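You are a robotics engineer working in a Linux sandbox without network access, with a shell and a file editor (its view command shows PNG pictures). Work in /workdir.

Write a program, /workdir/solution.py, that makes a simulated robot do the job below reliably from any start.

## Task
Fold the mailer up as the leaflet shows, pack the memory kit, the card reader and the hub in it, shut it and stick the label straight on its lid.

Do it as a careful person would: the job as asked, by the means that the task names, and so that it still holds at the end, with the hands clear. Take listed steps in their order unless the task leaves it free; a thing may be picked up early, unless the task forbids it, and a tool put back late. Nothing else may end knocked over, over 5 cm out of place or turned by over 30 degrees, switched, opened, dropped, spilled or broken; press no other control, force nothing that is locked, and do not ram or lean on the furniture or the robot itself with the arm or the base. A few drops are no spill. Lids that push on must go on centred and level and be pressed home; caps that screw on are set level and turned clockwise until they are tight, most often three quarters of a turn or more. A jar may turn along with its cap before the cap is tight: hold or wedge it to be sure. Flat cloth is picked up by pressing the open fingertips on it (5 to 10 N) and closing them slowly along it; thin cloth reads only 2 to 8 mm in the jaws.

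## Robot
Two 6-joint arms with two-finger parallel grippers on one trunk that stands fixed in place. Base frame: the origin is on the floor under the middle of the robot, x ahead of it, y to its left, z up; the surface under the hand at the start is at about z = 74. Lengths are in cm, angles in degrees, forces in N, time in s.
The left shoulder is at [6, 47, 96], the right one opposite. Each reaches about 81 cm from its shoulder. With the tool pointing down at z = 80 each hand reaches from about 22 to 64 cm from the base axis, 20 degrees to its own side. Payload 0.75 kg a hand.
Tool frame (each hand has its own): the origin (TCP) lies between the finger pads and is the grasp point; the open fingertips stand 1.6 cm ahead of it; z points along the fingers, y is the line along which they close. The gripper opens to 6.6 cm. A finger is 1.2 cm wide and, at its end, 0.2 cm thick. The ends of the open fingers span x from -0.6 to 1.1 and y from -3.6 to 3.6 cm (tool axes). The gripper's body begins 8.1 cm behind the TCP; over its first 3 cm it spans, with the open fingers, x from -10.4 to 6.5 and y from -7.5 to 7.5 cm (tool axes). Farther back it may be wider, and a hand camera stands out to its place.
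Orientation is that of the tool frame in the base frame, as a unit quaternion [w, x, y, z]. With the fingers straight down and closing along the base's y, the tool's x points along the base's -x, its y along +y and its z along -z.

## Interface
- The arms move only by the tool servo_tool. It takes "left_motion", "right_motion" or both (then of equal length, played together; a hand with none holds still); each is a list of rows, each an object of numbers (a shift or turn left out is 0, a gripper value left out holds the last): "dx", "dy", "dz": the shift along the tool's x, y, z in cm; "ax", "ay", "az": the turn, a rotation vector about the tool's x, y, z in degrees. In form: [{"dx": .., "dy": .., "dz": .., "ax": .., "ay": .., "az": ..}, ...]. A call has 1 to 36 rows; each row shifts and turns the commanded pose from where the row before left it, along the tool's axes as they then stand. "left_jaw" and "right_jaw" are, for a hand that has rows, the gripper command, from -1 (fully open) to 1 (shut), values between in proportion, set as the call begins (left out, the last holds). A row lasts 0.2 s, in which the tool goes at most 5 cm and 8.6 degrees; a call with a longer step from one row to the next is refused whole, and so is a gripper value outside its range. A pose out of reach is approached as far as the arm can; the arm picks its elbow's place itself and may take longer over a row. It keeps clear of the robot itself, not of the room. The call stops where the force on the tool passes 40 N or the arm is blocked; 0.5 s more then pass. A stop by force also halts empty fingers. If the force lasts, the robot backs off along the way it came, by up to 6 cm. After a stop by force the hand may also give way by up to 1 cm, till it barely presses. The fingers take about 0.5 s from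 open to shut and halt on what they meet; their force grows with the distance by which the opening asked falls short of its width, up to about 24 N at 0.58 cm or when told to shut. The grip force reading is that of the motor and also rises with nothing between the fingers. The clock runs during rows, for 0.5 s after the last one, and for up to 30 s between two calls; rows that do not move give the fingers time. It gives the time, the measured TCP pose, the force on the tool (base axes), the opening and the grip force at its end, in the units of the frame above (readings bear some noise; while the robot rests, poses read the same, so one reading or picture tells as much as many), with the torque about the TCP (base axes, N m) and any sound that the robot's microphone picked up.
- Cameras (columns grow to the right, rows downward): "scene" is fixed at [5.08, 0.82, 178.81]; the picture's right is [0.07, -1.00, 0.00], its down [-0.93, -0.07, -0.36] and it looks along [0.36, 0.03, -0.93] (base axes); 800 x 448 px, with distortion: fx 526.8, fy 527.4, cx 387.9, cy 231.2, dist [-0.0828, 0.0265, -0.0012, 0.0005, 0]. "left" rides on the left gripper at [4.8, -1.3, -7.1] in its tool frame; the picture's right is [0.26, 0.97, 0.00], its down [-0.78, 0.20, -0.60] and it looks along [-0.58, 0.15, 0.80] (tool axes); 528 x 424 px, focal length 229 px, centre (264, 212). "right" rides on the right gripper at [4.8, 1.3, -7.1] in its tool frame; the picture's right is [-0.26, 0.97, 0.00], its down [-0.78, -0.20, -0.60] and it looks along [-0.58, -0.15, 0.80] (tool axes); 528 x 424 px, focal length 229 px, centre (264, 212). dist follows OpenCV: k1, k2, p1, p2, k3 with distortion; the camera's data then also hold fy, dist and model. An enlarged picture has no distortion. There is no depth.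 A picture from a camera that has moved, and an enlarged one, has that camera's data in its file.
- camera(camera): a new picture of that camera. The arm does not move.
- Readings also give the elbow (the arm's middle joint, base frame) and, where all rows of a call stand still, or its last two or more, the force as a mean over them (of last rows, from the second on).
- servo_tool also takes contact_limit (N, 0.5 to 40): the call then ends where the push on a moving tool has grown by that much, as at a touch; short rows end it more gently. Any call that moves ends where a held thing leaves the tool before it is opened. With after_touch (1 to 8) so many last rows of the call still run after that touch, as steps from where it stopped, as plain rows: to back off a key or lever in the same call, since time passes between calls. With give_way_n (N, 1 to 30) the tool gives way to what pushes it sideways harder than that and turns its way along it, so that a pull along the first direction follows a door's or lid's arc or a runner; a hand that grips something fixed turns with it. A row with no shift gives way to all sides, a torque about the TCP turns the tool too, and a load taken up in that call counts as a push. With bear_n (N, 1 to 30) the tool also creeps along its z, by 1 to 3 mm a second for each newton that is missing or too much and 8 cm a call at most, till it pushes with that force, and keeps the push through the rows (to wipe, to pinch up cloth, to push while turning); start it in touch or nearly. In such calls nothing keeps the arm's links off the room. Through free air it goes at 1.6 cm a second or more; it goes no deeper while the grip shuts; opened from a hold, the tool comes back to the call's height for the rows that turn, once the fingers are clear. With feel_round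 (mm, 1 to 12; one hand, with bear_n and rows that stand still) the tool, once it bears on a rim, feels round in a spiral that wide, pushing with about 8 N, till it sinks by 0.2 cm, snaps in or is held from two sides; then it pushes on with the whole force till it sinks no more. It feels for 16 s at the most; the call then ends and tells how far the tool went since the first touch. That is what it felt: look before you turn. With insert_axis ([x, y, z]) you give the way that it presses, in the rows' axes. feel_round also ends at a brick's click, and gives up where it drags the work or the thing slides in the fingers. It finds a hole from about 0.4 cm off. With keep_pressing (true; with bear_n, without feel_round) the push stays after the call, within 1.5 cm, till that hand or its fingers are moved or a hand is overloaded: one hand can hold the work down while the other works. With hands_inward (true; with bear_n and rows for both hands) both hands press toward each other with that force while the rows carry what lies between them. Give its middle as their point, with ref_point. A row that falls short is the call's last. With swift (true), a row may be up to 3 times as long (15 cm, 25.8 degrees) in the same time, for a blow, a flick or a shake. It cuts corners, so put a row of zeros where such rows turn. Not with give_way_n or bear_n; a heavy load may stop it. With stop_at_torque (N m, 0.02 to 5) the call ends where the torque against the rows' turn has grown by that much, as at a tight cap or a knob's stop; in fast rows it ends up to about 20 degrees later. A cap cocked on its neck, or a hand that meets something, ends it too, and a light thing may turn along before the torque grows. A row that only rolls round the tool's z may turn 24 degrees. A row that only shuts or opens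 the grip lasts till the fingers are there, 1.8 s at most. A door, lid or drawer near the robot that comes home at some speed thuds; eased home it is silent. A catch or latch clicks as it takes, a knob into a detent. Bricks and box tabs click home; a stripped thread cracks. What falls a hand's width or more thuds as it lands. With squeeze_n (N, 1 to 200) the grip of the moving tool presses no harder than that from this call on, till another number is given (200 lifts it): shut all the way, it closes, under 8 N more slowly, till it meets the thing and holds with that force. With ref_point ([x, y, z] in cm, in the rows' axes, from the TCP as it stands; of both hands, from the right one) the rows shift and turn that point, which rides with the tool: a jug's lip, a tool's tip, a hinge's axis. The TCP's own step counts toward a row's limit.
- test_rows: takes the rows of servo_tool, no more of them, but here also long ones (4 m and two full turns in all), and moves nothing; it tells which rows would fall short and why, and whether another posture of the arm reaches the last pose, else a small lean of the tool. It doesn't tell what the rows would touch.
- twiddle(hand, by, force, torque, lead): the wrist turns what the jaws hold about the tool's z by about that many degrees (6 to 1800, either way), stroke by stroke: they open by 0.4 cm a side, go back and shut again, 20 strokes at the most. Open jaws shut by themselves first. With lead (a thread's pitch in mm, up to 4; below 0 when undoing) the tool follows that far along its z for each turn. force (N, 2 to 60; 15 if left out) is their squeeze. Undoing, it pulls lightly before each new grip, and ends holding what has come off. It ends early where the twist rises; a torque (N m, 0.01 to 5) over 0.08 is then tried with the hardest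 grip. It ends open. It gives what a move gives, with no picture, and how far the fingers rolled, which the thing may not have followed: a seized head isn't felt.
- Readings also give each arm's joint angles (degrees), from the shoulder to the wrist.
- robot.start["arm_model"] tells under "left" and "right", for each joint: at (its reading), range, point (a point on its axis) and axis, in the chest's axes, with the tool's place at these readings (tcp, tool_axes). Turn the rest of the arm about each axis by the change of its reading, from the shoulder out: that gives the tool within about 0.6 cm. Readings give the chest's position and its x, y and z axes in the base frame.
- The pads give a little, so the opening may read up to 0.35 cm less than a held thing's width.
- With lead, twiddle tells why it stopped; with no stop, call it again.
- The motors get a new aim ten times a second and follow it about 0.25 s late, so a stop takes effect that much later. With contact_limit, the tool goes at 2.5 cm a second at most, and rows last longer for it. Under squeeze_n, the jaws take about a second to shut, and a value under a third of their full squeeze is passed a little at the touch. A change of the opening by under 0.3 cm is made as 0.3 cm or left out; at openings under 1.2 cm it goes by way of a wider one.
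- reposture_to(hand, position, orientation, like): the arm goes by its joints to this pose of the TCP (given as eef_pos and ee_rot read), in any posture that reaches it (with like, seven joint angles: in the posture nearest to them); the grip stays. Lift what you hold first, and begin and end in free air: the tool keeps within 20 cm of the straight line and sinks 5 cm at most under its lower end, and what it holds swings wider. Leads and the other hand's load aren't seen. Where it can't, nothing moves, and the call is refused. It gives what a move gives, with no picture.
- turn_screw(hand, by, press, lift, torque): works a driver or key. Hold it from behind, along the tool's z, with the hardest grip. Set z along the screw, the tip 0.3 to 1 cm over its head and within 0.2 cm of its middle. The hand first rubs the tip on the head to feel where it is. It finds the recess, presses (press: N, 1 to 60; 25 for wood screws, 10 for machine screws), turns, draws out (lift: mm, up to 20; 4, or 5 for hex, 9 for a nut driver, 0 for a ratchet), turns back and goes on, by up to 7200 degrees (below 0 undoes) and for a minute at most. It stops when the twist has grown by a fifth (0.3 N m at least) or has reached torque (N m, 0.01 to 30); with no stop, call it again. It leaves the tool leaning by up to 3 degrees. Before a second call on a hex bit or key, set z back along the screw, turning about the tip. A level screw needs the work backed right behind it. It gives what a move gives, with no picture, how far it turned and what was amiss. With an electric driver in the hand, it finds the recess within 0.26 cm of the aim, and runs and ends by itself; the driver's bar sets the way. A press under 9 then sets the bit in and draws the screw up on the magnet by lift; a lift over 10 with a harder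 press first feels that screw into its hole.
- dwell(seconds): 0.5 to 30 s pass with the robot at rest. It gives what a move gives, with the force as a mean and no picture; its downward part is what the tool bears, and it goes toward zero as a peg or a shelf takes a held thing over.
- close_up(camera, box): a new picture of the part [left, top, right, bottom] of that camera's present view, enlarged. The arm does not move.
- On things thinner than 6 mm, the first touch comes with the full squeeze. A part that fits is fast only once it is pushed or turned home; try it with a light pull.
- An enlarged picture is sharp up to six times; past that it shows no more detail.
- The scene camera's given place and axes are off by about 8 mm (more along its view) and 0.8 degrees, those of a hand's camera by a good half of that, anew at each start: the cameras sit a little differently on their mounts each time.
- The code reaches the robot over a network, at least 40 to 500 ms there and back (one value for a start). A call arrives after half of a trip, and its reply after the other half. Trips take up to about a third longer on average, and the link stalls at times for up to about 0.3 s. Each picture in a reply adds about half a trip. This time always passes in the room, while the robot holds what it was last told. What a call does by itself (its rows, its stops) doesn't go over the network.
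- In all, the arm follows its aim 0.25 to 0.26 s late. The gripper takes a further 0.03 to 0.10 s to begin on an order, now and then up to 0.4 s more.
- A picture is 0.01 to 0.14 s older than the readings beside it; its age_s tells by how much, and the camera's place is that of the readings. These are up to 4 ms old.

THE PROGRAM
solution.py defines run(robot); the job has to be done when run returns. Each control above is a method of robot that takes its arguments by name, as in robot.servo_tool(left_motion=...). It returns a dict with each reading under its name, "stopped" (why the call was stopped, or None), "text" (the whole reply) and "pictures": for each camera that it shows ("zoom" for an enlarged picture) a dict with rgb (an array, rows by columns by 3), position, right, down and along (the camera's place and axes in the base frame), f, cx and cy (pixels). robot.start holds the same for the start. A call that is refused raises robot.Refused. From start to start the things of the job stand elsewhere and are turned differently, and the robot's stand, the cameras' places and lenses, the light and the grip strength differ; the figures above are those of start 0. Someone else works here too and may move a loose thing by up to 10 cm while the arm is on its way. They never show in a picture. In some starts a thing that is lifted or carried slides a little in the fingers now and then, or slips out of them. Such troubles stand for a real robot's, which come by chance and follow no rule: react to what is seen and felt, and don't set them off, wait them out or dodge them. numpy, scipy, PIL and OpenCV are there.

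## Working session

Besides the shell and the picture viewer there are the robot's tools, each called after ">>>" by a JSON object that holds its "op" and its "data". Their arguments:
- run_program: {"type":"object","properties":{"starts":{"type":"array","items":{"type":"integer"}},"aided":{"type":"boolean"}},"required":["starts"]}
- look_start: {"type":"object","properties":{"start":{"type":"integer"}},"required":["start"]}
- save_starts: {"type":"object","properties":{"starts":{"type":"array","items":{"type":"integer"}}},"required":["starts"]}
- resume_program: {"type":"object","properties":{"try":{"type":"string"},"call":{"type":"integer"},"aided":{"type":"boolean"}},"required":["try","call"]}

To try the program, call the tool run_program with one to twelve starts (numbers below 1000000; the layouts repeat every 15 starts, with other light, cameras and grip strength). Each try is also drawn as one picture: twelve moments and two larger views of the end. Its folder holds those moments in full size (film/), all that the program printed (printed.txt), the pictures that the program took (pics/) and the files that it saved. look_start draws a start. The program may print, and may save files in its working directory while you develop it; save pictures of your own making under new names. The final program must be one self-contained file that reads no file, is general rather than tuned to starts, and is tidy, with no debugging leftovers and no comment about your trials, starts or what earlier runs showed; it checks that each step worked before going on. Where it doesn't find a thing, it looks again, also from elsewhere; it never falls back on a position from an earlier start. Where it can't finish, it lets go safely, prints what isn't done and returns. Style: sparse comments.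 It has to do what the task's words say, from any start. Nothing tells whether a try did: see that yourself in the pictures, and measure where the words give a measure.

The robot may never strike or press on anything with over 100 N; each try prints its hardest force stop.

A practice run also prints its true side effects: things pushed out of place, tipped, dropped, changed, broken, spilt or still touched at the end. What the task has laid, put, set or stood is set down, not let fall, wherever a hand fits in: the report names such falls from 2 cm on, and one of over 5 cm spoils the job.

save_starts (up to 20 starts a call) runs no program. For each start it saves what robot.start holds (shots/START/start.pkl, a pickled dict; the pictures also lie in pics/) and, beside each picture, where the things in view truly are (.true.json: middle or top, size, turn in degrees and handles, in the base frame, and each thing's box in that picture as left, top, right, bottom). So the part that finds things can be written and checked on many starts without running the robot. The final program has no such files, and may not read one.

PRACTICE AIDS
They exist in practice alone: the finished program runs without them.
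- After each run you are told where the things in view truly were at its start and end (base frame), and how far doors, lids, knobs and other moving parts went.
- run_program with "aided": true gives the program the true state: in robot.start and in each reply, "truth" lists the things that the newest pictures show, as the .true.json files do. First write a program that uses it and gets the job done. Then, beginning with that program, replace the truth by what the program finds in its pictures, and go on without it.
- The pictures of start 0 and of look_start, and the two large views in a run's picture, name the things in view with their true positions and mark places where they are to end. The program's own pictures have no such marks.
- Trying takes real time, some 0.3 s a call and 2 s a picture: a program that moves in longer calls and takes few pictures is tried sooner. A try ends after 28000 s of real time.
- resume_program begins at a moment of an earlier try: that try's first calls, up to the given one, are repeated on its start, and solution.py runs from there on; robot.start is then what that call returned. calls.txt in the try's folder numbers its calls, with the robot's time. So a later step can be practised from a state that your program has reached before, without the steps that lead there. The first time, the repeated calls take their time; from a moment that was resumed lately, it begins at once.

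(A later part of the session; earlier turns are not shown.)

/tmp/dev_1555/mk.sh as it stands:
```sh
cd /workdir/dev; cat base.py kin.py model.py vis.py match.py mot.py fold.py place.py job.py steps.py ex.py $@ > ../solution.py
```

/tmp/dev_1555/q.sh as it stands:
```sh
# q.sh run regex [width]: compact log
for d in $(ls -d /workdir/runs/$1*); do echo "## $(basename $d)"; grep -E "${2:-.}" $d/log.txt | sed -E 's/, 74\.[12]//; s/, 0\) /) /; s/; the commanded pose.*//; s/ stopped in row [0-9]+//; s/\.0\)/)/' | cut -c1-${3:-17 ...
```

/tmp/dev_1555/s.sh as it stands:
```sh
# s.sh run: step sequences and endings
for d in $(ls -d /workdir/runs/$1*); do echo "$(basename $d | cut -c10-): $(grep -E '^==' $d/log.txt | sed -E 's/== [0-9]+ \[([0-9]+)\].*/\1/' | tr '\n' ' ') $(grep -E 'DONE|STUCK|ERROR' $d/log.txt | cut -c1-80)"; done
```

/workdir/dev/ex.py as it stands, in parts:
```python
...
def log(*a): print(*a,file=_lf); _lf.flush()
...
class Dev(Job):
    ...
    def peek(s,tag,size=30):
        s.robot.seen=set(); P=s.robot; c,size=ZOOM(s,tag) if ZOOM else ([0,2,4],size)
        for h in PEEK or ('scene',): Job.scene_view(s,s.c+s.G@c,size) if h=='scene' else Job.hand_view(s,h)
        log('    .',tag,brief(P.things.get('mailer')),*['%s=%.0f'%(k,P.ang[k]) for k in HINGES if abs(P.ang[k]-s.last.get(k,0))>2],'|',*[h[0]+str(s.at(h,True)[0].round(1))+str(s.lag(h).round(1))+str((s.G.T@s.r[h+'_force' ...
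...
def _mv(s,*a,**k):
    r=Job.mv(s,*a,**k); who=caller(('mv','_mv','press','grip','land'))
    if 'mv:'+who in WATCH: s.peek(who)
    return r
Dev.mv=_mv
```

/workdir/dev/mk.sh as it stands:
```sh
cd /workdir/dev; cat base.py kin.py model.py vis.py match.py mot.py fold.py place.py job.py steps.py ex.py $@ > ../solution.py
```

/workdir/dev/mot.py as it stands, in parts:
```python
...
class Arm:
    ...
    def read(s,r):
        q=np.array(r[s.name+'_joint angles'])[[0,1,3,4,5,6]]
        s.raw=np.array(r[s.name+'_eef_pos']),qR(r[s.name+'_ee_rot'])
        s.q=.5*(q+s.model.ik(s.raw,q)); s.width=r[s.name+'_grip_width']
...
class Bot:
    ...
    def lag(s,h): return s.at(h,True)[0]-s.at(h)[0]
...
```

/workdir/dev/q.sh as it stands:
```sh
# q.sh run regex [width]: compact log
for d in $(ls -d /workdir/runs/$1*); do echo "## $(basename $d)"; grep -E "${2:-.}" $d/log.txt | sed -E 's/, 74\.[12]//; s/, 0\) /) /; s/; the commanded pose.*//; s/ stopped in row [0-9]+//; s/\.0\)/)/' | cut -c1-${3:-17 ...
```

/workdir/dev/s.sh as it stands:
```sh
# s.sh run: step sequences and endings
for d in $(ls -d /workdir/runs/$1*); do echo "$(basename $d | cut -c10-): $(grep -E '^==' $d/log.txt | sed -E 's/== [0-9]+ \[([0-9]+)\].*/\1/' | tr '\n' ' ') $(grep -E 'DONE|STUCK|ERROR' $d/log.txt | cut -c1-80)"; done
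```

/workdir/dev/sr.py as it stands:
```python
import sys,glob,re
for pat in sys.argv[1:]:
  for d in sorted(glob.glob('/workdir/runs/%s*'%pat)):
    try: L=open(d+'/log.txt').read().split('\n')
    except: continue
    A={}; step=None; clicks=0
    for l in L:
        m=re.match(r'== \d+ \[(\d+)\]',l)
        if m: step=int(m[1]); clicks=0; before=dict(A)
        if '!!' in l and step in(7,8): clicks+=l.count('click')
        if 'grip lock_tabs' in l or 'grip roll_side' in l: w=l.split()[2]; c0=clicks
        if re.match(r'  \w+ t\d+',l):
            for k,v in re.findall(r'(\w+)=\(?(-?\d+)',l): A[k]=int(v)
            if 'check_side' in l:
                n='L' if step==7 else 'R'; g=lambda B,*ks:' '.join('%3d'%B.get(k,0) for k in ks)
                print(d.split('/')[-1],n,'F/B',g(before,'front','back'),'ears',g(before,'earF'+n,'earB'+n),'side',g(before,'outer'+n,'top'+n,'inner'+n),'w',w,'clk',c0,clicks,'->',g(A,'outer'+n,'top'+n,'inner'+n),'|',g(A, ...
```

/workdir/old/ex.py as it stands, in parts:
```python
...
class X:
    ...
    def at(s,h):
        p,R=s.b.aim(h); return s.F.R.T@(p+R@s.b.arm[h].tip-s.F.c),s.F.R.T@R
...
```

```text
truly, at the start (base frame, cm): mailer middle [32.5, 14.2, 74.1], turned -88.0 degrees; memory kit middle [53.7, 45.1, 75.2], turned -117.0 degrees; mailer inside top [32.9, 14.2, 74.3], turned -88.0 degrees; card reader middle [47.0, 48.5, 75.2], turned -117.0 degrees; hub middle [40.2, 52.0, 75.2], turned -117.0 degrees; label middle [34.1, -28.1, 81.5], turned -103.0 degrees; mailer right front ear middle [24.5, 2.5, 74.1], turned to -0.0 degrees (shut 90.0, open 0.0); mailer right outer wall middle [33.0, 1.6, 74.1], turned to -0.0 degrees (shut 90.0, open 0.0); mailer right wall top middle [33.2, -2.0, 74.1], turned to 0.0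 degrees (shut 90.0, open 0.0); mailer right inner wall middle [33.3, -5.5, 74.1], turned to 0.0 degrees (shut 90.0, open 0.0); mailer front wall middle [23.9, 13.8, 74.1], turned to 0.0 degrees (shut 90.0, open 0.0); mailer right back ear middle [41.5, 3.2, 74.1], turned to 0.0 degrees (shut 90.0, open 0.0); mailer back wall middle [41.2, 14.5, 74.1], turned to -0.0 degrees (shut 90.0, open 0.0); mailer right lid wing middle [50.1, 4.3, 74.1], turned to 0.0 degrees (shut 90.0, open 0.0); mailer left front ear middle [23.6, 25.2, 74.1], turned to -0.0 degrees (shut 90.0, open 0.0); mailer left outer wall middle [32.0, 26.8, 74.1], turned to -0.0 degrees (shut 90.0, open 0.0)
truly, at the end (base frame, cm): mailer middle [35.5, 8.5, 74.1], turned -89.0 degrees; label middle [35.4, 7.9, 80.6], turned -89.0 degrees; mailer right wall top middle [35.7, -0.5, 80.6], turned to 93.7 degrees (shut 90.0, open 0.0); mailer left wall top middle [35.3, 17.5, 80.7], turned to 81.7 degrees (shut 90.0, open 0.0); mailer right outer wall middle [35.7, -0.8, 77.4], turned to 89.6 degrees (shut 90.0, open 0.0); mailer left outer wall middle [35.3, 17.9, 77.4], turned to 89.6 degrees (shut 90.0, open 0.0); mailer right lid wing middle [35.8, 0.4, 78.0], turned to 92.4 degrees (shut 90.0, open 0.0); mailer right inner wall middle [35.7, -0.1, 77.4], turned to 85.7 degrees (shut 90.0, open 0.0); mailer left front ear middle [32.2, 17.4, 77.3], turned to 89.5 degrees (shut 90.0, open 0.0); mailer left lid wing middle [35.4, 16.6, 78.0], turned to 93.0 degrees (shut 90.0, open 0.0); mailer left inner wall middle [35.3, 17.1, 77.6], turned to 97.6 degrees (shut 90.0, open 0.0); mailer lid middle [35.5, 8.5, 80.4], turned to 91.5 degrees (shut 90.0, open 0.0); mailer front wall middle [30.1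, 8.4, 77.4], turned to 89.4 degrees (shut 90.0, open 0.0); mailer tuck flap middle [30.4, 8.4, 77.3], turned to 88.1 degrees (shut 90.0, open 0.0); mailer back wall middle [40.8, 8.6, 77.4], turned to 91.0 degrees (shut 90.0, open 0.0); label feeder middle [38.3, -29.0, 77.7], turned -103.0 degrees
truly, parts that move: mailer right front ear turns from 90 (shut) to 0 (open) degrees: -0 at the start, -25.5 to 169.7 on the way, 89.5 at the end; mailer right outer wall turns from 90 (shut) to 0 (open) degrees: -0 at the start, -0.1 to 90.4 on the way, 89.6 at the end; mailer right wall top turns from 90 (shut) to 0 (open) degrees: 0 at the start, 0 to 99.4 on the way, 93.7 at the end; mailer right inner wall turns from 90 (shut) to 0 (open) degrees: 0 at the start, 0 to 100 on the way, 85.7 at the end; mailer front wall turns from 90 (shut) to 0 (open) degrees: 0 at the start, 0 to 145.6 on the way, 89.4 at the end; mailer right back ear turns from 90 (shut) to 0 (open) degrees: 0 at the start, -39.5 to 161.2 on the way, 89.5 at the end; mailer back wall turns from 90 (shut) to 0 (open) degrees: -0 at the start, -0 to 112.4 on the way, 91 at the end; mailer right lid wing turns from 90 (shut) to 0 (open) degrees: 0 at the start, 0 to 172 on the way, 92.4 at the end

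start 202: the program ran to its end; ended at 1468 s after 851 calls; force stops 0; side effects: none; picture: runs/134_start202/film.png
truly, at the start (base frame, cm): mailer middle [36.1, 14.9, 74.1], turned -90.0 degrees; memory kit middle [53.7, 51.6, 75.2], turned 0.0 degrees; mailer inside top [36.5, 14.9, 74.3], turned -90.0 degrees; card reader middle [53.7, 44.0, 75.2], turned 0.0 degrees; hub middle [53.7, 36.4, 75.2], turned 0.0 degrees; label middle [38.8, -26.5, 81.5], turned -66.0 degrees; mailer right front ear middle [27.6, 3.5, 74.1], turned to -0.0 degrees (shut 90.0, open 0.0); mailer right outer wall middle [36.1, 2.3, 74.1], turned to -0.0 degrees (shut 90.0, open 0.0); mailer right wall top middle [36.1, -1.3, 74.1], turned to 0.0 degrees (shut 90.0, open 0.0); mailer right inner wall middle [36.1, -4.8, 74.1], turned to 0.0 degrees (shut 90.0, open 0.0); mailer front wall middle [27.4, 14.9, 74.1], turned to 0.0 degrees (shut 90.0, open 0.0); mailer right back ear middle [44.6, 3.5, 74.1], turned to 0.0 degrees (shut 90.0, open 0.0); mailer left inner wall middle [36.1, 34.6, 74.1], turned to 0.0 degrees (shut 90.0, open 0.0); order tray middle [53.7, 44.0, 74.4], turned 0.0 degrees; mailer back wall middle [44.7, 14.9, 74.1], turned to -0.0 degrees (shut 90.0, open 0.0); mailer left wall top middle [36.1, 31.1, 74.1], turned to 0.0 degrees (shut 90.0, open 0.0)
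truly, at the end (base frame, cm): mailer middle [35.7, 9.0, 74.1], turned -89.0 degrees; label middle [35.4, 8.5, 80.6], turned -88.0 degrees; mailer left wall top middle [35.5, 18.0, 80.7], turned to 82.7 degrees (shut 90.0, open 0.0); mailer right wall top middle [36.0, 0.0, 80.6], turned to 94.0 degrees (shut 90.0, open 0.0); mailer right outer wall middle [36.0, -0.3, 77.4], turned to 89.6 degrees (shut 90.0, open 0.0); mailer left outer wall middle [35.5, 18.4, 77.4], turned to 89.6 degrees (shut 90.0, open 0.0); mailer right lid wing middle [36.1, 0.9, 78.0], turned to 91.3 degrees (shut 90.0, open 0.0); mailer left lid wing middle [35.7, 17.1, 78.0], turned to 92.3 degrees (shut 90.0, open 0.0); mailer left inner wall middle [35.5, 17.6, 77.5], turned to 96.6 degrees (shut 90.0, open 0.0); mailer right inner wall middle [36.0, 0.4, 77.4], turned to 85.3 degrees (shut 90.0, open 0.0); mailer lid middle [35.8, 9.0, 80.4], turned to 91.5 degrees (shut 90.0, open 0.0); mailer front wall middle [30.3, 8.9, 77.4], turned to 89.4 degrees (shut 90.0, open 0.0); mailer tuck flap middle [30.6, 8.9, 77.3], turned to 88.1 degrees (shut 90.0, open 0.0); label feeder middle [42.7, -24.7, 77.7], turned -66.0 degrees; mailer back wall middle [41.1, 9.1, 77.4], turned to 91.0 degrees (shut 90.0, open 0.0); order tray middle [53.7, 44.0, 74.4], turned 0.0 degrees
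truly, parts that move: mailer right front ear turns from 90 (shut) to 0 (open) degrees: -0 at the start, -13.8 to 172 on the way, 89.5 at the end; mailer right outer wall turns from 90 (shut) to 0 (open) degrees: -0 at the start, -0.7 to 90.4 on the way, 89.6 at the end; mailer right wall top turns from 90 (shut) to 0 (open) degrees: 0 at the start, -0.3 to 98.4 on the way, 94 at the end; mailer right inner wall turns from 90 (shut) to 0 (open) degrees: 0 at the start, 0 to 106.8 on the way, 85.3 at the end; mailer front wall turns from 90 (shut) to 0 (open) degrees: 0 at the start, 0 to 141.6 on the way, 89.4 at the end; mailer right back ear turns from 90 (shut) to 0 (open) degrees: 0 at the start, -40.8 to 163.3 on the way, 89.5 at the end; mailer left inner wall turns from 90 (shut) to 0 (open) degrees: 0 at the start, -0.1 to 105.8 on the way, 96.6 at the end; mailer back wall turns from 90 (shut) to 0 (open) degrees: -0 at the start, -0 to 112.4 on the way, 91 at the end

start 203: the program ran to its end; ended at 1347 s after 771 calls; force stops 0; side effects: none; picture: runs/134_start203/film.png
truly, at the start (base frame, cm): mailer middle [37.3, -8.7, 74.1], turned -109.0 degrees; memory kit middle [52.2, 21.3, 75.2], turned 172.0 degrees; mailer inside top [37.7, -8.9, 74.3], turned -109.0 degrees; card reader middle [53.2, 28.8, 75.2], turned 172.0 degrees; hub middle [54.2, 36.3, 75.2], turned 172.0 degrees; label middle [42.3, -41.3, 81.5], turned -69.0 degrees; mailer front wall middle [29.1, -6.0, 74.1], turned to 0.0 degrees (shut 90.0, open 0.0); mailer right front ear middle [25.6, -16.8, 74.1], turned to -0.0 degrees (shut 90.0, open 0.0); mailer right outer wall middle [33.3, -20.7, 74.1], turned to -0.0 degrees (shut 90.0, open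 0.0); mailer back wall middle [45.5, -11.5, 74.1], turned to -0.0 degrees (shut 90.0, open 0.0); mailer left front ear middle [32.8, 4.8, 74.1], turned to -0.0 degrees (shut 90.0, open 0.0); mailer left outer wall middle [41.3, 3.2, 74.1], turned to -0.0 degrees (shut 90.0, open 0.0); mailer right wall top middle [32.1, -24.1, 74.1], turned to 0.0 degrees (shut 90.0, open 0.0); mailer right back ear middle [41.7, -22.2, 74.1], turned to 0.0 degrees (shut 90.0, open 0.0); mailer left inner wall middle [43.6, 10.0, 74.1], turned to 0.0 degrees (shut 90.0, open 0.0); mailer left back ear middle [49.0, -0.6, 74.1], turned to 0.0 degrees (shut 90.0, open 0.0)
truly, at the end (base frame, cm): mailer middle [34.5, 9.1, 74.1], turned -89.0 degrees; label middle [34.3, 8.1, 80.6], turned -89.0 degrees; mailer right wall top middle [34.7, 0.1, 80.6], turned to 93.8 degrees (shut 90.0, open 0.0); mailer left wall top middle [34.3, 18.2, 80.6], turned to 93.6 degrees (shut 90.0, open 0.0); mailer right outer wall middle [34.7, -0.2, 77.4], turned to 89.6 degrees (shut 90.0, open 0.0); mailer right lid wing middle [34.9, 1.0, 78.0], turned to 90.9 degrees (shut 90.0, open 0.0); mailer left outer wall middle [34.3, 18.5, 77.4], turned to 89.6 degrees (shut 90.0, open 0.0); mailer left lid wing middle [34.5, 17.3, 78.0], turned to 92.0 degrees (shut 90.0, open 0.0); mailer right inner wall middle [34.7, 0.5, 77.4], turned to 85.6 degrees (shut 90.0, open 0.0); mailer left inner wall middle [34.4, 17.8, 77.4], turned to 85.7 degrees (shut 90.0, open 0.0); mailer lid middle [34.6, 9.1, 80.4], turned to 91.5 degrees (shut 90.0, open 0.0); mailer front wall middle [29.1, 9.0, 77.4], turned to 89.4 degrees (shut 90.0, open 0.0); mailer tuck flap middle [29.4, 9.0, 77.3], turned to 88.1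 degrees (shut 90.0, open 0.0); mailer back wall middle [39.9, 9.3, 77.4], turned to 91.0 degrees (shut 90.0, open 0.0); order tray middle [53.2, 28.8, 74.4], turned 172.0 degrees; label feeder middle [46.3, -39.8, 77.7], turned -69.0 degrees
truly, parts that move: mailer front wall turns from 90 (shut) to 0 (open) degrees: 0 at the start, 0 to 149.1 on the way, 89.4 at the end; mailer right front ear turns from 90 (shut) to 0 (open) degrees: -0 at the start, -34.7 to 165.8 on the way, 89.5 at the end; mailer right outer wall turns from 90 (shut) to 0 (open) degrees: -0 at the start, -0 to 90.4 on the way, 89.6 at the end; mailer back wall turns from 90 (shut) to 0 (open) degrees: -0 at the start, -0 to 111.1 on the way, 91 at the end; mailer left front ear turns from 90 (shut) to 0 (open) degrees: -0 at the start, -34.7 to 172 on the way, 89.5 at the end; mailer left outer wall turns from 90 (shut) to 0 (open) degrees: -0 at the start, -0.3 to 90.5 on the way, 89.6 at the end; mailer right wall top turns from 90 (shut) to 0 (open) degrees: 0 at the start, -0.2 to 98.1 on the way, 93.8 at the end; mailer right back ear turns from 90 (shut) to 0 (open) degrees: 0 at the start, -75.5 to 164.1 on the way, 89.7 at the end

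start 204: the program ran to its end; ended at 1344 s after 806 calls; force stops 2, the hardest at 40 N; side effects: none; picture: runs/134_start204/film.png
truly, at the start (base frame, cm): mailer middle [37.5, 1.9, 74.1], turned -61.0 degrees; memory kit middle [53.1, 40.1, 75.2], turned -151.0 degrees; mailer inside top [37.9, 2.1, 74.3], turned -61.0 degrees; card reader middle [49.4, 46.7, 75.2], turned -151.0 degrees; hub middle [45.6, 53.3, 75.2], turned -151.0 degrees; label middle [40.6, -34.0, 81.5], turned -92.0 degrees; mailer front wall middle [30.0, -2.3, 74.1], turned to 0.0 degrees (shut 90.0, open 0.0); mailer left front ear middle [24.6, 7.8, 74.1], turned to -0.0 degrees (shut 90.0, open 0.0); mailer right front ear middle [35.6, -12.2, 74.1], turned to -0.0 degrees (shut 90.0, open 0.0); mailer left outer wall middle [31.5, 12.9, 74.1], turned to -0.0 degrees (shut 90.0, open 0.0); mailer left wall top middle [29.7, 16.1, 74.1], turned to 0.0 degrees (shut 90.0, open 0.0); mailer right outer wall middle [43.6, -9.1, 74.1], turned to -0.0 degrees (shut 90.0, open 0.0); mailer back wall middle [45.1, 6.1, 74.1], turned to -0.0 degrees (shut 90.0, open 0.0); mailer left back ear middle [39.5, 16.0, 74.1], turned to 0.0 degrees (shut 90.0, open 0.0); mailer left inner wall middle [28.0, 19.2, 74.1], turned to 0.0 degrees (shut 90.0, open 0.0); mailer right wall top middle [45.4, -12.3, 74.1], turned to 0.0 degrees (shut 90.0, open 0.0)
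truly, at the end (base frame, cm): mailer middle [35.3, 9.0, 74.1], turned -89.0 degrees; label middle [35.2, 8.4, 80.6], turned -89.0 degrees; mailer right wall top middle [35.4, -0.1, 80.6], turned to 93.7 degrees (shut 90.0, open 0.0); mailer left wall top middle [35.1, 18.0, 80.6], turned to 93.7 degrees (shut 90.0, open 0.0); mailer right outer wall middle [35.4, -0.4, 77.4], turned to 89.6 degrees (shut 90.0, open 0.0); mailer right lid wing middle [35.5, 0.8, 78.0], turned to 91.4 degrees (shut 90.0, open 0.0); mailer left outer wall middle [35.1, 18.3, 77.4], turned to 89.6 degrees (shut 90.0, open 0.0); mailer right inner wall middle [35.4, 0.3, 77.4], turned to 85.7 degrees (shut 90.0, open 0.0); mailer left lid wing middle [35.3, 17.1, 78.0], turned to 92.3 degrees (shut 90.0, open 0.0); mailer left inner wall middle [35.1, 17.6, 77.4], turned to 85.7 degrees (shut 90.0, open 0.0); mailer lid middle [35.3, 9.0, 80.4], turned to 91.5 degrees (shut 90.0, open 0.0); mailer front wall middle [29.8, 8.9, 77.4], turned to 89.4 degrees (shut 90.0, open 0.0); mailer tuck flap middle [30.1, 8.9, 77.3], turned to 88.1 degrees (shut 90.0, open 0.0); mailer back wall middle [40.6, 9.0, 77.4], turned to 91.0 degrees (shut 90.0, open 0.0); order tray middle [49.4, 46.7, 74.4], turned -151.0 degrees; label feeder middle [44.9, -34.1, 77.7], turned -92.0 degrees
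truly, parts that move: mailer front wall turns from 90 (shut) to 0 (open) degrees: 0 at the start, 0 to 145 on the way, 89.4 at the end; mailer left front ear turns from 90 (shut) to 0 (open) degrees: -0 at the start, -23.4 to 169.6 on the way, 89.5 at the end; mailer right front ear turns from 90 (shut) to 0 (open) degrees: -0 at the start, -23.4 to 168.8 on the way, 89.5 at the end; mailer left outer wall turns from 90 (shut) to 0 (open) degrees: -0 at the start, -0 to 90.5 on the way, 89.6 at the end; mailer left wall top turns from 90 (shut) to 0 (open) degrees: 0 at the start, -0.6 to 99.2 on the way, 93.7 at the end; mailer right outer wall turns from 90 (shut) to 0 (open) degrees: -0 at the start, -0.5 to 90.4 on the way, 89.6 at the end; mailer back wall turns from 90 (shut) to 0 (open) degrees: -0 at the start, -0 to 112.6 on the way, 91 at the end; mailer left back ear turns from 90 (shut) to 0 (open) degrees: 0 at the start, -76.5 to 166.2 on the way, 89.5 at the end

start 205: the program ran to its end; ended at 1424 s after 846 calls; force stops 1, the hardest at 45 N; side effects: none; picture: runs/134_start205/film.png
truly, at the start (base frame, cm): mailer middle [33.6, -12.5, 74.1], turned -66.0 degrees; memory kit middle [36.1, 35.0, 75.2], turned 68.0 degrees; mailer inside top [33.9, -12.3, 74.3], turned -66.0 degrees; card reader middle [43.1, 32.2, 75.2], turned 68.0 degrees; hub middle [50.2, 29.3, 75.2], turned 68.0 degrees; label middle [45.1, -41.2, 81.5], turned -72.0 degrees; mailer left inner wall middle [25.5, 5.5, 74.1], turned to 0.0 degrees (shut 90.0, open 0.0); mailer left wall top middle [26.9, 2.3, 74.1], turned to 0.0 degrees (shut 90.0, open 0.0); mailer left back ear middle [36.7, 1.4, 74.1], turned to 0.0 degrees (shut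 90.0, open 0.0); mailer left outer wall middle [28.4, -1.0, 74.1], turned to -0.0 degrees (shut 90.0, open 0.0); mailer left lid wing middle [44.9, 4.2, 74.1], turned to 0.0 degrees (shut 90.0, open 0.0); mailer back wall middle [41.5, -8.9, 74.1], turned to -0.0 degrees (shut 90.0, open 0.0); mailer front wall middle [25.7, -16.0, 74.1], turned to 0.0 degrees (shut 90.0, open 0.0); order tray middle [43.1, 32.2, 74.4], turned 68.0 degrees; mailer right outer wall middle [38.7, -24.0, 74.1], turned to -0.0 degrees (shut 90.0, open 0.0); mailer left front ear middle [21.1, -5.6, 74.1], turned to -0.0 degrees (shut 90.0, open 0.0)
truly, at the end (base frame, cm): mailer middle [34.0, 7.8, 74.1], turned -88.0 degrees; label middle [33.8, 6.9, 80.6], turned -88.0 degrees; mailer right wall top middle [34.3, -1.2, 80.6], turned to 94.1 degrees (shut 90.0, open 0.0); mailer left wall top middle [33.6, 16.9, 80.6], turned to 93.4 degrees (shut 90.0, open 0.0); mailer right outer wall middle [34.3, -1.5, 77.4], turned to 89.6 degrees (shut 90.0, open 0.0); mailer right lid wing middle [34.4, -0.3, 78.0], turned to 91.5 degrees (shut 90.0, open 0.0); mailer left outer wall middle [33.6, 17.2, 77.4], turned to 89.6 degrees (shut 90.0, open 0.0); mailer right inner wall middle [34.3, -0.8, 77.4], turned to 85.3 degrees (shut 90.0, open 0.0); mailer left lid wing middle [33.8, 16.0, 78.0], turned to 92.1 degrees (shut 90.0, open 0.0); mailer left inner wall middle [33.7, 16.5, 77.4], turned to 86.0 degrees (shut 90.0, open 0.0); mailer lid middle [34.0, 7.9, 80.4], turned to 91.5 degrees (shut 90.0, open 0.0); order tray middle [43.1, 32.2, 74.4], turned 68.0 degrees; mailer front wall middle [28.5, 7.7, 77.4], turned to 89.4 degrees (shut 90.0, open 0.0); mailer back wall middle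 [39.3, 8.0, 77.4], turned to 91.0 degrees (shut 90.0, open 0.0); label feeder middle [49.2, -39.9, 77.7], turned -72.0 degrees
truly, parts that move: mailer left inner wall turns from 90 (shut) to 0 (open) degrees: 0 at the start, 0 to 104.7 on the way, 86 at the end; mailer left wall top turns from 90 (shut) to 0 (open) degrees: 0 at the start, 0 to 97 on the way, 93.4 at the end; mailer left back ear turns from 90 (shut) to 0 (open) degrees: 0 at the start, -44.9 to 163.2 on the way, 89.5 at the end; mailer left outer wall turns from 90 (shut) to 0 (open) degrees: -0 at the start, -0.2 to 90.5 on the way, 89.6 at the end; mailer left lid wing turns from 90 (shut) to 0 (open) degrees: 0 at the start, 0 to 172 on the way, 92.1 at the end; mailer back wall turns from 90 (shut) to 0 (open) degrees: -0 at the start, -0 to 113.3 on the way, 91 at the end; mailer front wall turns from 90 (shut) to 0 (open) degrees: 0 at the start, 0 to 150.5 on the way, 89.4 at the end; mailer right outer wall turns from 90 (shut) to 0 (open) degrees: -0 at the start, -0 to 90.4 on the way, 89.6 at the end

start 206: the program ran to its end; ended at 1530 s after 794 calls; force stops 1, the hardest at 40 N; side effects: none; picture: runs/134_start206/film.png
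truly, at the start (base frame, cm): mailer middle [38.1, -1.3, 74.1], turned -87.0 degrees; memory kit middle [49.5, 37.5, 75.2], turned 132.0 degrees; mailer inside top [38.5, -1.3, 74.3], turned -87.0 degrees; card reader middle [55.2, 42.5, 75.2], turned 132.0 degrees; hub middle [60.9, 47.5, 75.2], turned 132.0 degrees; label middle [47.0, -33.7, 81.5], turned -108.0 degrees; mailer front wall middle [29.5, -1.7, 74.1], turned to 0.0 degrees (shut 90.0, open 0.0); mailer left inner wall middle [37.2, 18.4, 74.1], turned to 0.0 degrees (shut 90.0, open 0.0); mailer right front ear middle [30.2, -13.1, 74.1], turned to -0.0 degrees (shut 90.0, open 0.0); mailer left wall top middle [37.3, 14.9, 74.1], turned to 0.0 degrees (shut 90.0, open 0.0); mailer right outer wall middle [38.7, -13.9, 74.1], turned to -0.0 degrees (shut 90.0, open 0.0); mailer left front ear middle [29.1, 9.6, 74.1], turned to -0.0 degrees (shut 90.0, open 0.0); mailer left outer wall middle [37.5, 11.3, 74.1], turned to -0.0 degrees (shut 90.0, open 0.0); mailer right wall top middle [38.9, -17.5, 74.1], turned to 0.0 degrees (shut 90.0, open 0.0); mailer back wall middle [46.8, -0.9, 74.1], turned to -0.0 degrees (shut 90.0, open 0.0); mailer left back ear middle [46.1, 10.5, 74.1], turned to 0.0 degrees (shut 90.0, open 0.0)
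truly, at the end (base frame, cm): mailer middle [34.1, 9.9, 74.1], turned -89.0 degrees; label middle [34.2, 9.2, 80.6], turned -89.0 degrees; mailer right wall top middle [34.3, 0.9, 80.6], turned to 94.2 degrees (shut 90.0, open 0.0); mailer left wall top middle [33.8, 19.0, 80.6], turned to 94.1 degrees (shut 90.0, open 0.0); mailer right outer wall middle [34.3, 0.6, 77.4], turned to 89.6 degrees (shut 90.0, open 0.0); mailer left outer wall middle [33.8, 19.3, 77.4], turned to 89.6 degrees (shut 90.0, open 0.0); mailer right lid wing middle [34.4, 1.8, 78.0], turned to 90.4 degrees (shut 90.0, open 0.0); mailer left lid wing middle [34.0, 18.1, 78.0], turned to 91.9 degrees (shut 90.0, open 0.0); mailer right inner wall middle [34.3, 1.3, 77.4], turned to 85.2 degrees (shut 90.0, open 0.0); mailer left inner wall middle [33.8, 18.6, 77.4], turned to 85.2 degrees (shut 90.0, open 0.0); mailer lid middle [34.1, 10.0, 80.4], turned to 91.5 degrees (shut 90.0, open 0.0); mailer front wall middle [28.6, 9.8, 77.4], turned to 89.4 degrees (shut 90.0, open 0.0); mailer tuck flap middle [28.9, 9.8, 77.3], turned to 88.1 degrees (shut 90.0, open 0.0); mailer back wall middle [39.4, 10.1, 77.4], turned to 91.0 degrees (shut 90.0, open 0.0); order tray middle [55.2, 42.5, 74.4], turned 132.0 degrees; label feeder middle [51.1, -35.0, 77.7], turned -108.0 degrees
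truly, parts that move: mailer front wall turns from 90 (shut) to 0 (open) degrees: 0 at the start, 0 to 145.5 on the way, 89.4 at the end; mailer left inner wall turns from 90 (shut) to 0 (open) degrees: 0 at the start, 0 to 108.6 on the way, 85.2 at the end; mailer right front ear turns from 90 (shut) to 0 (open) degrees: -0 at the start, -25.1 to 168.6 on the way, 89.5 at the end; mailer left wall top turns from 90 (shut) to 0 (open) degrees: 0 at the start, 0 to 98.8 on the way, 94.1 at the end; mailer right outer wall turns from 90 (shut) to 0 (open) degrees: -0 at the start, -0 to 90.4 on the way, 89.6 at the end; mailer left front ear turns from 90 (shut) to 0 (open) degrees: -0 at the start, -25.1 to 164.5 on the way, 89.5 at the end; mailer left outer wall turns from 90 (shut) to 0 (open) degrees: -0 at the start, -0.8 to 90.4 on the way, 89.6 at the end; mailer right wall top turns from 90 (shut) to 0 (open) degrees: 0 at the start, 0 to 99.4 on the way, 94.2 at the end
```

```bash
cd /workdir/dev; sh s.sh 134; python sr.py 134; python sl.py 134
```

```text
195: 0 0 1 1 2 3 4 5 6 7 7 7 7 8 8 8 9 10 11 12 13 14 15 15 15 16  DONE t1302
196: 0 0 1 1 2 3 4 5 6 7 7 7 8 8 8 9 10 11 12 13 14 15 15 15 16  DONE t1370
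197: 0 0 1 1 2 2 3 4 5 6 7 7 7 8 8 8 9 10 11 12 13 14 15 15 15 16  DONE t1275
198: 0 0 0 1 1 2 3 4 5 6 7 7 7 8 8 8 9 10 11 12 13 14 14 15 15 15 16  DONE t1291
199: 0 0 1 1 2 3 4 5 6 7 6 7 7 7 8 8 8 9 10 11 12 13 14 15 15 15 16  DONE t1716
200: 0 0 0 1 1 2 3 4 5 6 7 7 6 7 8 8 8 9 10 11 12 13 14 15 15 15 16  DONE t1290
201: 0 0 1 1 2 3 4 5 6 7 7 7 8 8 8 8 9 10 11 12 13 14 15 15 15 16  DONE t1589
202: 0 0 0 1 1 2 3 4 5 6 7 7 7 8 8 8 8 9 10 11 12 13 14 15 15 15 16  DONE t1468
203: 0 0 1 1 2 3 4 5 6 7 7 7 8 8 8 9 10 11 12 13 14 15 15 15 16  DONE t1346
204: 0 0 1 1 2 3 4 5 6 7 7 7 7 8 8 8 9 10 11 12 13 14 15 15 15 16  DONE t1344
205: 0 0 1 1 2 3 4 5 6 7 7 7 8 8 8 8 9 10 11 12 13 14 15 15 15 16  DONE t1423
206: 0 0 1 1 2 3 4 5 6 7 7 7 7 8 8 8 9 10 11 12 13 14 15 15 15 16  DONE t1530
134_start195 L F/B  87  89 ears  92  89 side  32   1  16 w 1.72 clk 0 0 ->  90  70 109 |  87  87  90  90
134_start195 L F/B  87  87 ears  90  90 side  90  70 109 w 1.72 clk 0 0 ->  90  70 109 |  87  88  90  90
134_start195 R F/B  87  88 ears  94  89 side  31   1  20 w 1.76 clk 0 2 ->  90  80 100 |  88  88  90  90
134_start196 L F/B  87  88 ears  95  91 side  33   1  21 w 1.79 clk 0 2 ->  90  84  95 |  88  88  90  90
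134_start196 R F/B  88  88 ears  94  90 side  33   1  22 w 1.84 clk 0 2 ->  90  80  99 |  89  89  90  85
134_start197 L F/B  85  89 ears  92  91 side  34   1  20 w 1.77 clk 0 2 ->  90  82  98 |  88  88  90  90
134_start197 R F/B  90  88 ears  95  88 side  33   1  18 w 1.80 clk 0 2 ->  90  83  96 |  90  89  90  90
134_start198 L F/B  85  90 ears  91  90 side  31   1  16 w 1.74 clk 0 2 ->  90  80  99 |  88  88  90  90
134_start198 R F/B  88  88 ears  94  86 side  33   1  17 w 1.72 clk 0 2 ->  90  81  98 |  89  89  90  90
134_start199 L F/B  83  91 ears  94  89 side  33   1  18 w 1.63 clk 0 0 ->  90  78 102 |  83  91  90  90
134_start199 L F/B  83  91 ears  90  90 side  90  78 102 w 1.63 clk 0 2 ->  90  80  99 |  88  91  90  90
134_start199 R F/B  88  91 ears  94  90 side  33   1  16 w 1.74 clk 0 2 ->  90  81  99 |  89  90  90  90
134_start200 L F/B  85  89 ears  89  89 side  28   1  16 w 1.93 clk 0 2 ->  90  82  97 |  88  89  90  90
134_start200 R F/B  88  89 ears  94  87 side  36   1  22 w 1.77 clk 0 2 ->  90  83  96 |  89  88  90  90
134_start201 L F/B  87  90 ears  92  90 side  32   1  16 w 1.75 clk 0 2 ->  90  81  98 |  88  88  90  90
134_start201 R F/B  88  88 ears  94  89 side  32   1  22 w 1.77 clk 0 2 ->  90  81  98 |  89  89  90  90
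134_start201 R F/B  89  89 ears  90  90 side  90  81  98 w 1.77 clk 0 0 ->  90  91  89 |  89  90  90  90
134_start202 L F/B  84  87 ears  91  89 side  33   1  18 w 1.82 clk 0 2 ->  90  81  98 |  88  88  90  90
134_start202 R F/B  88  88 ears  95  90 side  32   1  16 w 1.75 clk 0 2 ->  90  81  98 |  89  90  90  90
134_start202 R F/B  89  90 ears  90  90 side  90  81  98 w 1.75 clk 0 0 ->  90  94  85 |  89  90  90  90
134_start203 L F/B  86  88 ears  96  87 side  34   1  21 w 1.84 clk 0 2 ->  90  80  99 |  88  88  90  90
134_start203 R F/B  88  88 ears  92  90 side  32   1  18 w 1.82 clk 0 2 ->  90  82  98 |  89  89  90  87
134_start204 L F/B  86  90 ears  92  90 side  30   1  17 w 1.80 clk 0 2 ->  90  85  95 |  88  89  90  90
134_start204 L F/B  88  89 ears  90  90 side  90  85  95 w 1.80 clk 0 0 ->  90  95  85 |  88  89  90  90
134_start204 R F/B  88  89 ears  92  88 side  34   1  21 w 1.76 clk 0 2 ->  90  80  99 |  89  90  90  90
134_start205 L F/B  85  90 ears  95  89 side  34   1  21 w 1.74 clk 0 2 ->  90  83  97 |  88  88  90  90
134_start205 R F/B  88  88 ears  94  88 side  31   1  16 w 1.85 clk 0 2 ->  90  84  95 |  89  89  90  87
134_start205 R F/B  89  89 ears  90  87 side  90  84  95 w 1.85 clk 0 0 ->  90  95  85 |  89  90  90  90
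134_start206 L F/B  87  91 ears  91  92 side  32   1  23 w 1.68 clk 0 2 ->  90  81  98 |  88  89  90  90
134_start206 L F/B  88  89 ears  90  90 side  90  81  98 w 1.68 clk 0 0 ->  90  81  98 |  88  89  90  90
134_start206 R F/B  88  89 ears  93  90 side  33   1  22 w 1.82 clk 0 2 ->  90  83  96 |  89  89  90  90
195 x36 y12 -89 err(0.4 -0.3 -1.2) L-35 w92/91 f67  m(0.4,-0.1) c(-0.1,-0.1) h(-0.7,0.1) 
        [-0. 0.2 -0.3] bring>34 d-0.1,0.1,-1;  [-0.2 0.8 0.2] tuck_>88 d-1.6,0.3,3; press>86 d0.0,0.0,0;
196 x34 y6 -86 err(0.1 0.1 -0.4) L-40 w92/90 f70  m(-0.2,0.4) c(-0.7,-0.3) h(-1.1,0.4) 
        [-0.2 0.2 -0.4] bring>35 d-0.1,0.1,0;  [-0.1 0.8 0.2] tuck_>84 d-1.5,0.1,1; press>88 d0.2,-0.3,0;
197 x36 y10 -90 err(0.1 0.1 0.0) L-39 w91/91 f67  m(0.2,0.2) c(-0.3,0.4) h(-0.6,0.1) 
        [-0.2 0.1 -0.2] bring>33 d-0.1,0.1,1;  [-0.3 1. 0.7] tuck_>87 d-1.3,0.1,2; press>89 d0.2,-0.3,0;
198 x35 y7 -87 err(0.0 0.2 0.1) L-32 w91/90 f65  m(0.3,0.5) c(-0.1,0.0) h(-34.8,20.5) h(-0.4,-0.1) 
        [-0.2 0.1 -0.3] bring>33 d-0.1,0.1,1;  [ 0. 0.2 -0.3] tuck_>87 d-0.8,0.1,1; press>83 d0.1,-0.1,0;
199 x36 y10 -90 err(0.0 0.1 -0.1) L-42 w94/92 f70  m(0.0,0.1) c(0.2,0.6) h(-0.2,1.4) 
        [-0.1 0.2 -0.3] bring>33 d-0.1,0.1,1;  [ 0. 0.3 -0.1] tuck_>86 d-1.2,0.3,1; press>87 d0.1,-0.2,0;
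200 x34 y8 -87 err(-0.5 -0.1 -0.3) L-38 w91/90 f65  m(0.1,-0.2) c(0.4,0.3) h(-0.5,0.4) 
        [-0.2 0.3 -0.6] bring>37 d-0.3,0.0,1;  [0.1 1. 0.6] tuck_>86 d-1.5,0.2,1; press>88 d0.1,-0.3,1;
201 x36 y9 -91 err(0.0 0.8 0.8) L-39 w93/92 f67  m(0.1,0.2) c(-0.4,0.0) h(-0.6,0.7) 
        [-0.1 0.1 -0.4] bring>34 d0.0,0.2,1;  [-0.2 0.3 -0. ] tuck_>83 d-1.0,0.2,1; press>89 d0.2,-0.3,1;
202 x36 y9 -90 err(-0.2 0.6 0.4) L-36 w93/91 f65  m(-0.4,-0.2) c(-0.5,-0.1) h(-0.1,-0.1) 
        [-0.2 0.2 -0.4] bring>33 d0.0,0.2,1;  [-0. 0.1 -0.2] tuck_>87 d-0.7,0.1,0; press>84 d0.1,-0.2,1;
203 x35 y10 -90 err(0.0 -0.0 -0.6) L-40 w92/91 f66  m(0.4,0.0) c(0.6,0.3) h(0.4,0.4) 
        [-0.2 0.2 -0.2] bring>34 d-0.1,0.0,0;  [-0.3 0.2 -0.1] tuck_>86 d-1.3,0.3,1; press>84 d0.1,-0.2,0;
204 x36 y9 -90 err(-0.3 0.5 0.0) L-33 w92/92 f63  m(0.3,0.2) c(-0.4,0.0) h(-0.4,0.0) 
        [-0.2 0.4 -0.2] bring>30 d-0.2,0.3,0;  [-0.3 0.3 0. ] tuck_>84 d-1.0,0.2,1; press>87 d0.1,-0.1,0;
205 x35 y8 -90 err(-0.3 -0.3 -0.1) L-41 w92/91 f70  m(0.5,0.2) c(0.0,0.6) h(-0.4,-0.3) 
        [-0.1 0.2 -0.4] bring>34 d-0.2,0.1,0;  [-0.1 0.4 -0.2] tuck_>84 d-1.4,0.2,2; press>90 d0.1,-0.1,0;
206 x35 y10 -90 err(0.9 -0.4 -0.2) L-41 w92/90 f71  m(0.2,0.2) c(0.4,0.4) h(-0.7,0.0) 
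        [-0.2 0.3 -0.3] bring>33 d-0.1,0.1,0;  [-0.3 0.9 0.5] tuck_>82 d-1.5,0.2,2; press>84 d0.0,-0.1,-1;
```

```bash
cd /workdir/dev; for n in 195 199; do sh q.sh 134_start$n '.' 200 | awk '/\[7\]/{f=1} /\[8\]/{f=0} f' ; done; sh q.sh 134_start195 '.' 220 | awk '/\[9\]/{f=1} f' | grep -v '   fit' | cut -c1-200; grep -h 'seat' ../runs/134_start*/log.txt | grep '(20,)'
```

```text
== 10 [7] locking the left side wall call 296 t492
   feel left -0.03
  side_wall t530 (37.7, 0.7, -91) d(0.2 -0.3 -0.9) innerL=14
== 11 [7] locking the left side wall call 318 t530
  side_wall t551 (37.7, 0.7, -91) d(0.3 -0.2 -1.0) outerL=(32) topL=1 innerL=16
== 12 [7] locking the left side wall call 332 t551
  !! 345 roll_side (left hand): the held thing left the tool
  !! 347 roll_side (left hand): the held thing left the tool
   grip lock_tabs 1.72 [0.5 0.4 1.4]
  check_side t625 (37.6, 0.7, -91) d(0.3 -0.4 -1.1) front=(87) back=(87) earFR=83 outerL=90 topL=70(94) innerL=109(92) earFL=90 earBL=90
== 13 [7] locking the left side wall call 377 t625
   seat left (20,) lag [0.05 0.49 0.37]
  check_side t651 (37.6, 0.9, -92) d(0.3 -0.3 -0.2) front=(87) back=(88) outerL=90 topL=70(88) innerL=109(89) earFL=90 earBL=90
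== 10 [7] locking the left side wall call 327 t642
   feel left 0.05
  side_wall t688 (30.5, 8.0, -87) d(-0.0 0.2 0.5) innerL=16 earFL=94(83) earBL=89(79)
== 11 [6] squaring the walls call 350 t688
   grip square_walls 0.44 [-0.3 -0.1 -0.1]
   grip square_walls 0.44 [-0.2 -0.2 -0.2]
  square_walls t747 (30.6, 8.1, -86) d(-0.0 0.2 -0.0) front=83 back=91 earFL=94(83) earBL=89(79)
== 12 [7] locking the left side wall call 381 t747
  side_wall t792 (30.6, 8.1, -86) d(-0.1 0.1 -0.4) outerL=(33) topL=1(-3) innerL=18(21) earFL=94(83) earBL=89(77)
== 13 [7] locking the left side wall call 402 t792
   grip lock_tabs 1.63 [0.6 0.1 0.6]
  check_side t879 (30.2, 8.0, -86) d(0.1 0.1 -0.6) front=(83) back=(91) earFR=86(89) outerL=90 topL=78(88) innerL=102(89) earFL=90 earBL=90
== 14 [7] locking the left side wall call 446 t879
  !! 451 seat heard: click, click
   seat left (20,) lag [0.07 0.7  0.27]
  check_side t911 (30.4, 7.8, -87) d(-0.0 0.1 0.1) front=88 back=(91) outerL=90 topL=80(96) innerL=99(93) earFL=90 earBL=90
== 17 [9] folding the right wing call 479 t783
  fold_wing t830 (37.7, 1.1, -91) d(0.3 -0.4 -0.8) lid=(-36) innerR=100(86) wingR=91 topL=70(90) innerL=107(80)
== 18 [10] folding the left wing call 504 t830
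  fold_wing t875 (37.7, 1.1, -91) d(0.3 -0.3 -0.7) lid=(-36) innerR=100(86) topL=70(90) innerL=107(80) wingL=92(87)
== 19 [11] folding the flap call 529 t875
   move x=37.0 y=5.4 yaw=-90.8 > x=36.0 y=10.0 yaw=-90.0
   grip carry 0.23 [-0.   0.1 -0.1]
  position t897 (35.5, 10.2, -90) d(0.3 -0.4 -0.2) innerR=100(82) topL=70(90) innerL=107(80)
   seat right (19,) lag [0.04 0.7  0.27]
  !! 554 fold_flap (left hand): the held thing left the tool
   grip fold_flap 0.43 [-0.4  1.2  1.3]
  fold_flap t934 (36.3, 10.8, -94) d(0.2 -0.4 -0.4) lid=(-35) flap=(60) innerR=99(82) topL=70(90) innerL=106(80)
== 20 [12] packing the memory kit call 574 t934
   move x=36.8 y=11.2 yaw=-92.2 > x=37.0 y=12.0 yaw=-90.0
   grip carry 0.23 [ 0.  -0.1 -0.1]
  position t954 (36.3, 12.5, -90) d(0.2 -0.4 0.1) innerR=99(82) topL=70(90) innerL=105(80)
   set_down 4.52
  pack t992 (36.2, 12.5, -89) d(0.3 -0.4 -1.0) flap=(67) innerR=99(82) topL=70(90) innerL=105(80)
== 21 [13] packing the card reader call 615 t992
   set_down 4.91
  pack t1032 (36.2, 12.5, -89) d(0.3 -0.3 -1.1) innerR=99(82) topL=70(90) innerL=105(80)
== 22 [14] packing the hub call 643 t1032
   set_down 3.94
  pack t1075 (36.2, 12.5, -89) d(0.4 -0.3 -1.2) innerR=99(82) topL=70(89) innerL=105(80) wingL=92(83)
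== 23 [15] shutting the lid call 672 t1075
   seat right (17, 8.75, -4.1, 1.6, 15) lag [-0.11  0.13  0.19]
   aside [-0.   0.2 -0.3]
  bring_lid t1118 (36.1, 12.6, -90) d(0.3 -0.4 -0.1) lid=(34) topR=93(83) innerR=86(82) topL=70(89) innerL=92(80) wingL=92(83)
== 24 [15] shutting the lid call 697 t1118
   seat right (19, 8.75, -2, 4.2, 8) lag [-0.26  0.32  0.14]
   aside [-0.2  0.8  0.2]
  tuck_lid t1170 (34.5, 12.9, -87) d(0.4 -0.4 -0.8) lid=(88) flap=(104) topL=75(89) innerL=87(80) wingL=105(83)
== 25 [15] shutting the lid call 730 t1170
  press_lid t1198 (34.5, 12.9, -87) d(0.3 -0.3 -0.9) lid=(86) flap=(88) topL=76(89) wingL=108(83)
== 26 [16] sticking the label on call 751 t1198
   grip pick_label 0.00 [-0.1  0.1  0.2]
  stick_label t1289 (35.2, 12.2, -87) d(0.3 -0.4 -1.0) lid=92 flap=88 topL=75(89) wingL=109(83)
DONE t1302
   seat left (20,) lag [0.05 0.49 0.37]
   seat left (20,) lag [0.07 0.7  0.27]
   seat right (20,) lag [-0.09  0.59  0.34]
   seat right (20,) lag [-0.26  0.12  0.1 ]
   seat left (20,) lag [0.18 0.54 0.04]
   seat right (20,) lag [-0.16  0.41  0.04]
   seat left (20,) lag [-0.36  0.71  0.25]
```

```bash
cd /workdir/dev; for d in ../runs/134_start*; do awk -v n=$(basename $d) '/^== /{step=$3} (step=="[7]"||step=="[8]") && (/!!/||/grip lock/){printf "%s ", $0; if(/click/) printf "\n"} END{print "   <",n}' $d/log.txt | sed -E 's/ +/ /g; s/\(left hand\)|\(right hand\)//g; s/: the held thing left the tool[^!g]*/ LEFT /g' | cut -c1-200; done
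```

```text
 !! 345 roll_side stopped in row 5  LEFT !! 347 roll_side stopped in row 2  LEFT grip lock_tabs 1.72 [0.5 0.4 1.4] grip lock_tabs 1.76 [-0.6 -0.4 0.7] !! 459 lock_tabs heard: click, click 
 < 134_start195
 grip lock_tabs 1.79 [ 0.4 -0.1 0.8] !! 375 lock_tabs heard: click, click 
 grip lock_tabs 1.84 [-0.9 -0.4 1. ] !! 454 lock_tabs heard: click, click 
 < 134_start196
 grip lock_tabs 1.77 [ 0.6 -0.2 0.9] !! 386 lock_tabs heard: click, click 
 grip lock_tabs 1.80 [-0.8 -0. 1. ] !! 480 lock_tabs heard: click, click 
 < 134_start197
 !! 359 roll_side stopped in row 1  LEFT !! 361 roll_side stopped in row 2  LEFT grip lock_tabs 1.74 [0.5 0.4 1.4] !! 368 lock_tabs heard: click, click 
 !! 454 roll_side stopped in row 6  LEFT !! 457 roll_side stopped in row 2  LEFT grip lock_tabs 1.72 [-1. 0.2 1.6] !! 464 lock_tabs heard: click, click 
 < 134_start198
 grip lock_tabs 1.63 [0.6 0.1 0.6] !! 451 seat heard: click, click 
 grip lock_tabs 1.74 [-0.9 -0.3 0.9] !! 528 lock_tabs heard: click, click 
 < 134_start199
 grip lock_tabs 1.93 [0.6 0.1 0.9] !! 419 lock_tabs heard: click, click 
 grip lock_tabs 1.77 [-0.9 -0.2 0.9] !! 500 lock_tabs heard: click, click 
 < 134_start200
 !! 357 roll_side stopped in row 5  LEFT grip lock_tabs 1.75 [0.6 0.3 1.3] !! 368 lock_tabs heard: click, click 
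 grip lock_tabs 1.77 [-0.2 -0.3 0.8] !! 458 lock_tabs heard: click, click 
 < 134_start201
 grip lock_tabs 1.82 [0.7 0. 0.7] !! 397 lock_tabs heard: click, click 
 grip lock_tabs 1.75 [-0.4 -0.1 0.6] !! 477 lock_tabs heard: click, click 
 < 134_start202
 grip lock_tabs 1.84 [ 0.5 -0.1 0.7] !! 347 lock_tabs heard: click, click 
 grip lock_tabs 1.82 [-1.4 -0.8 1. ] !! 428 lock_tabs heard: click, click 
 < 134_start203
 grip lock_tabs 1.80 [0.5 0.2 0.8] !! 364 lock_tabs heard: click, click 
 !! 366 lock_tabs stopped in row 1 : the force on the tool passed its limit at 40 N grip lock_tabs 1.76 [-0.7 -0.4 0.9] !! 465 lock_tabs heard: click, click 
 < 134_start204
 grip lock_tabs 1.74 [0.6 0.1 0.9] !! 394 lock_tabs heard: click, click 
 grip lock_tabs 1.85 [-0.7 -0.2 0.9] !! 474 lock_tabs heard: click, click 
 < 134_start205
 !! 330 roll_side stopped in row 6  LEFT !! 333 roll_side stopped in row 2  LEFT grip lock_tabs 1.68 [0.4 0.5 1.3] !! 341 lock_tabs heard: click, click 
 grip lock_tabs 1.82 [-0.7 -0.1 0.9] !! 438 lock_tabs heard: click, click 
 < 134_start206
```

```bash
cd /workdir/dev; python - <<'E'
s=open('ex.py').read()
s=s.replace("""    if 'mv:'+who in WATCH: s.peek(who)
""","""    if 'mv:'+who in WATCH: s.peek(who)
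    if who=='lock_tabs' and 'turn' in k or who=='lock_tabs' and 'force' in k and list(k['force'].values())[0][2]==0:
        h=list(k['force'])[0]; log('    lock w%.2f'%s.arm[h].width,s.at(h,True)[0].round(1),s.lag(h).round(1),(s.G.T@s.r[h+'_force']).round().astype(int))
""")
open('ex.py','w').write(s)
E
cat > cfg.py <<'E'
ORACLE=False; RESUME=['134_start195']; MORE=1; WATCH=('mv:lock_tabs',)
def ZOOM(s,tag): return [-8.5,0,5],9
E
sh mk.sh cfg.py
```

```text
(no output)
```

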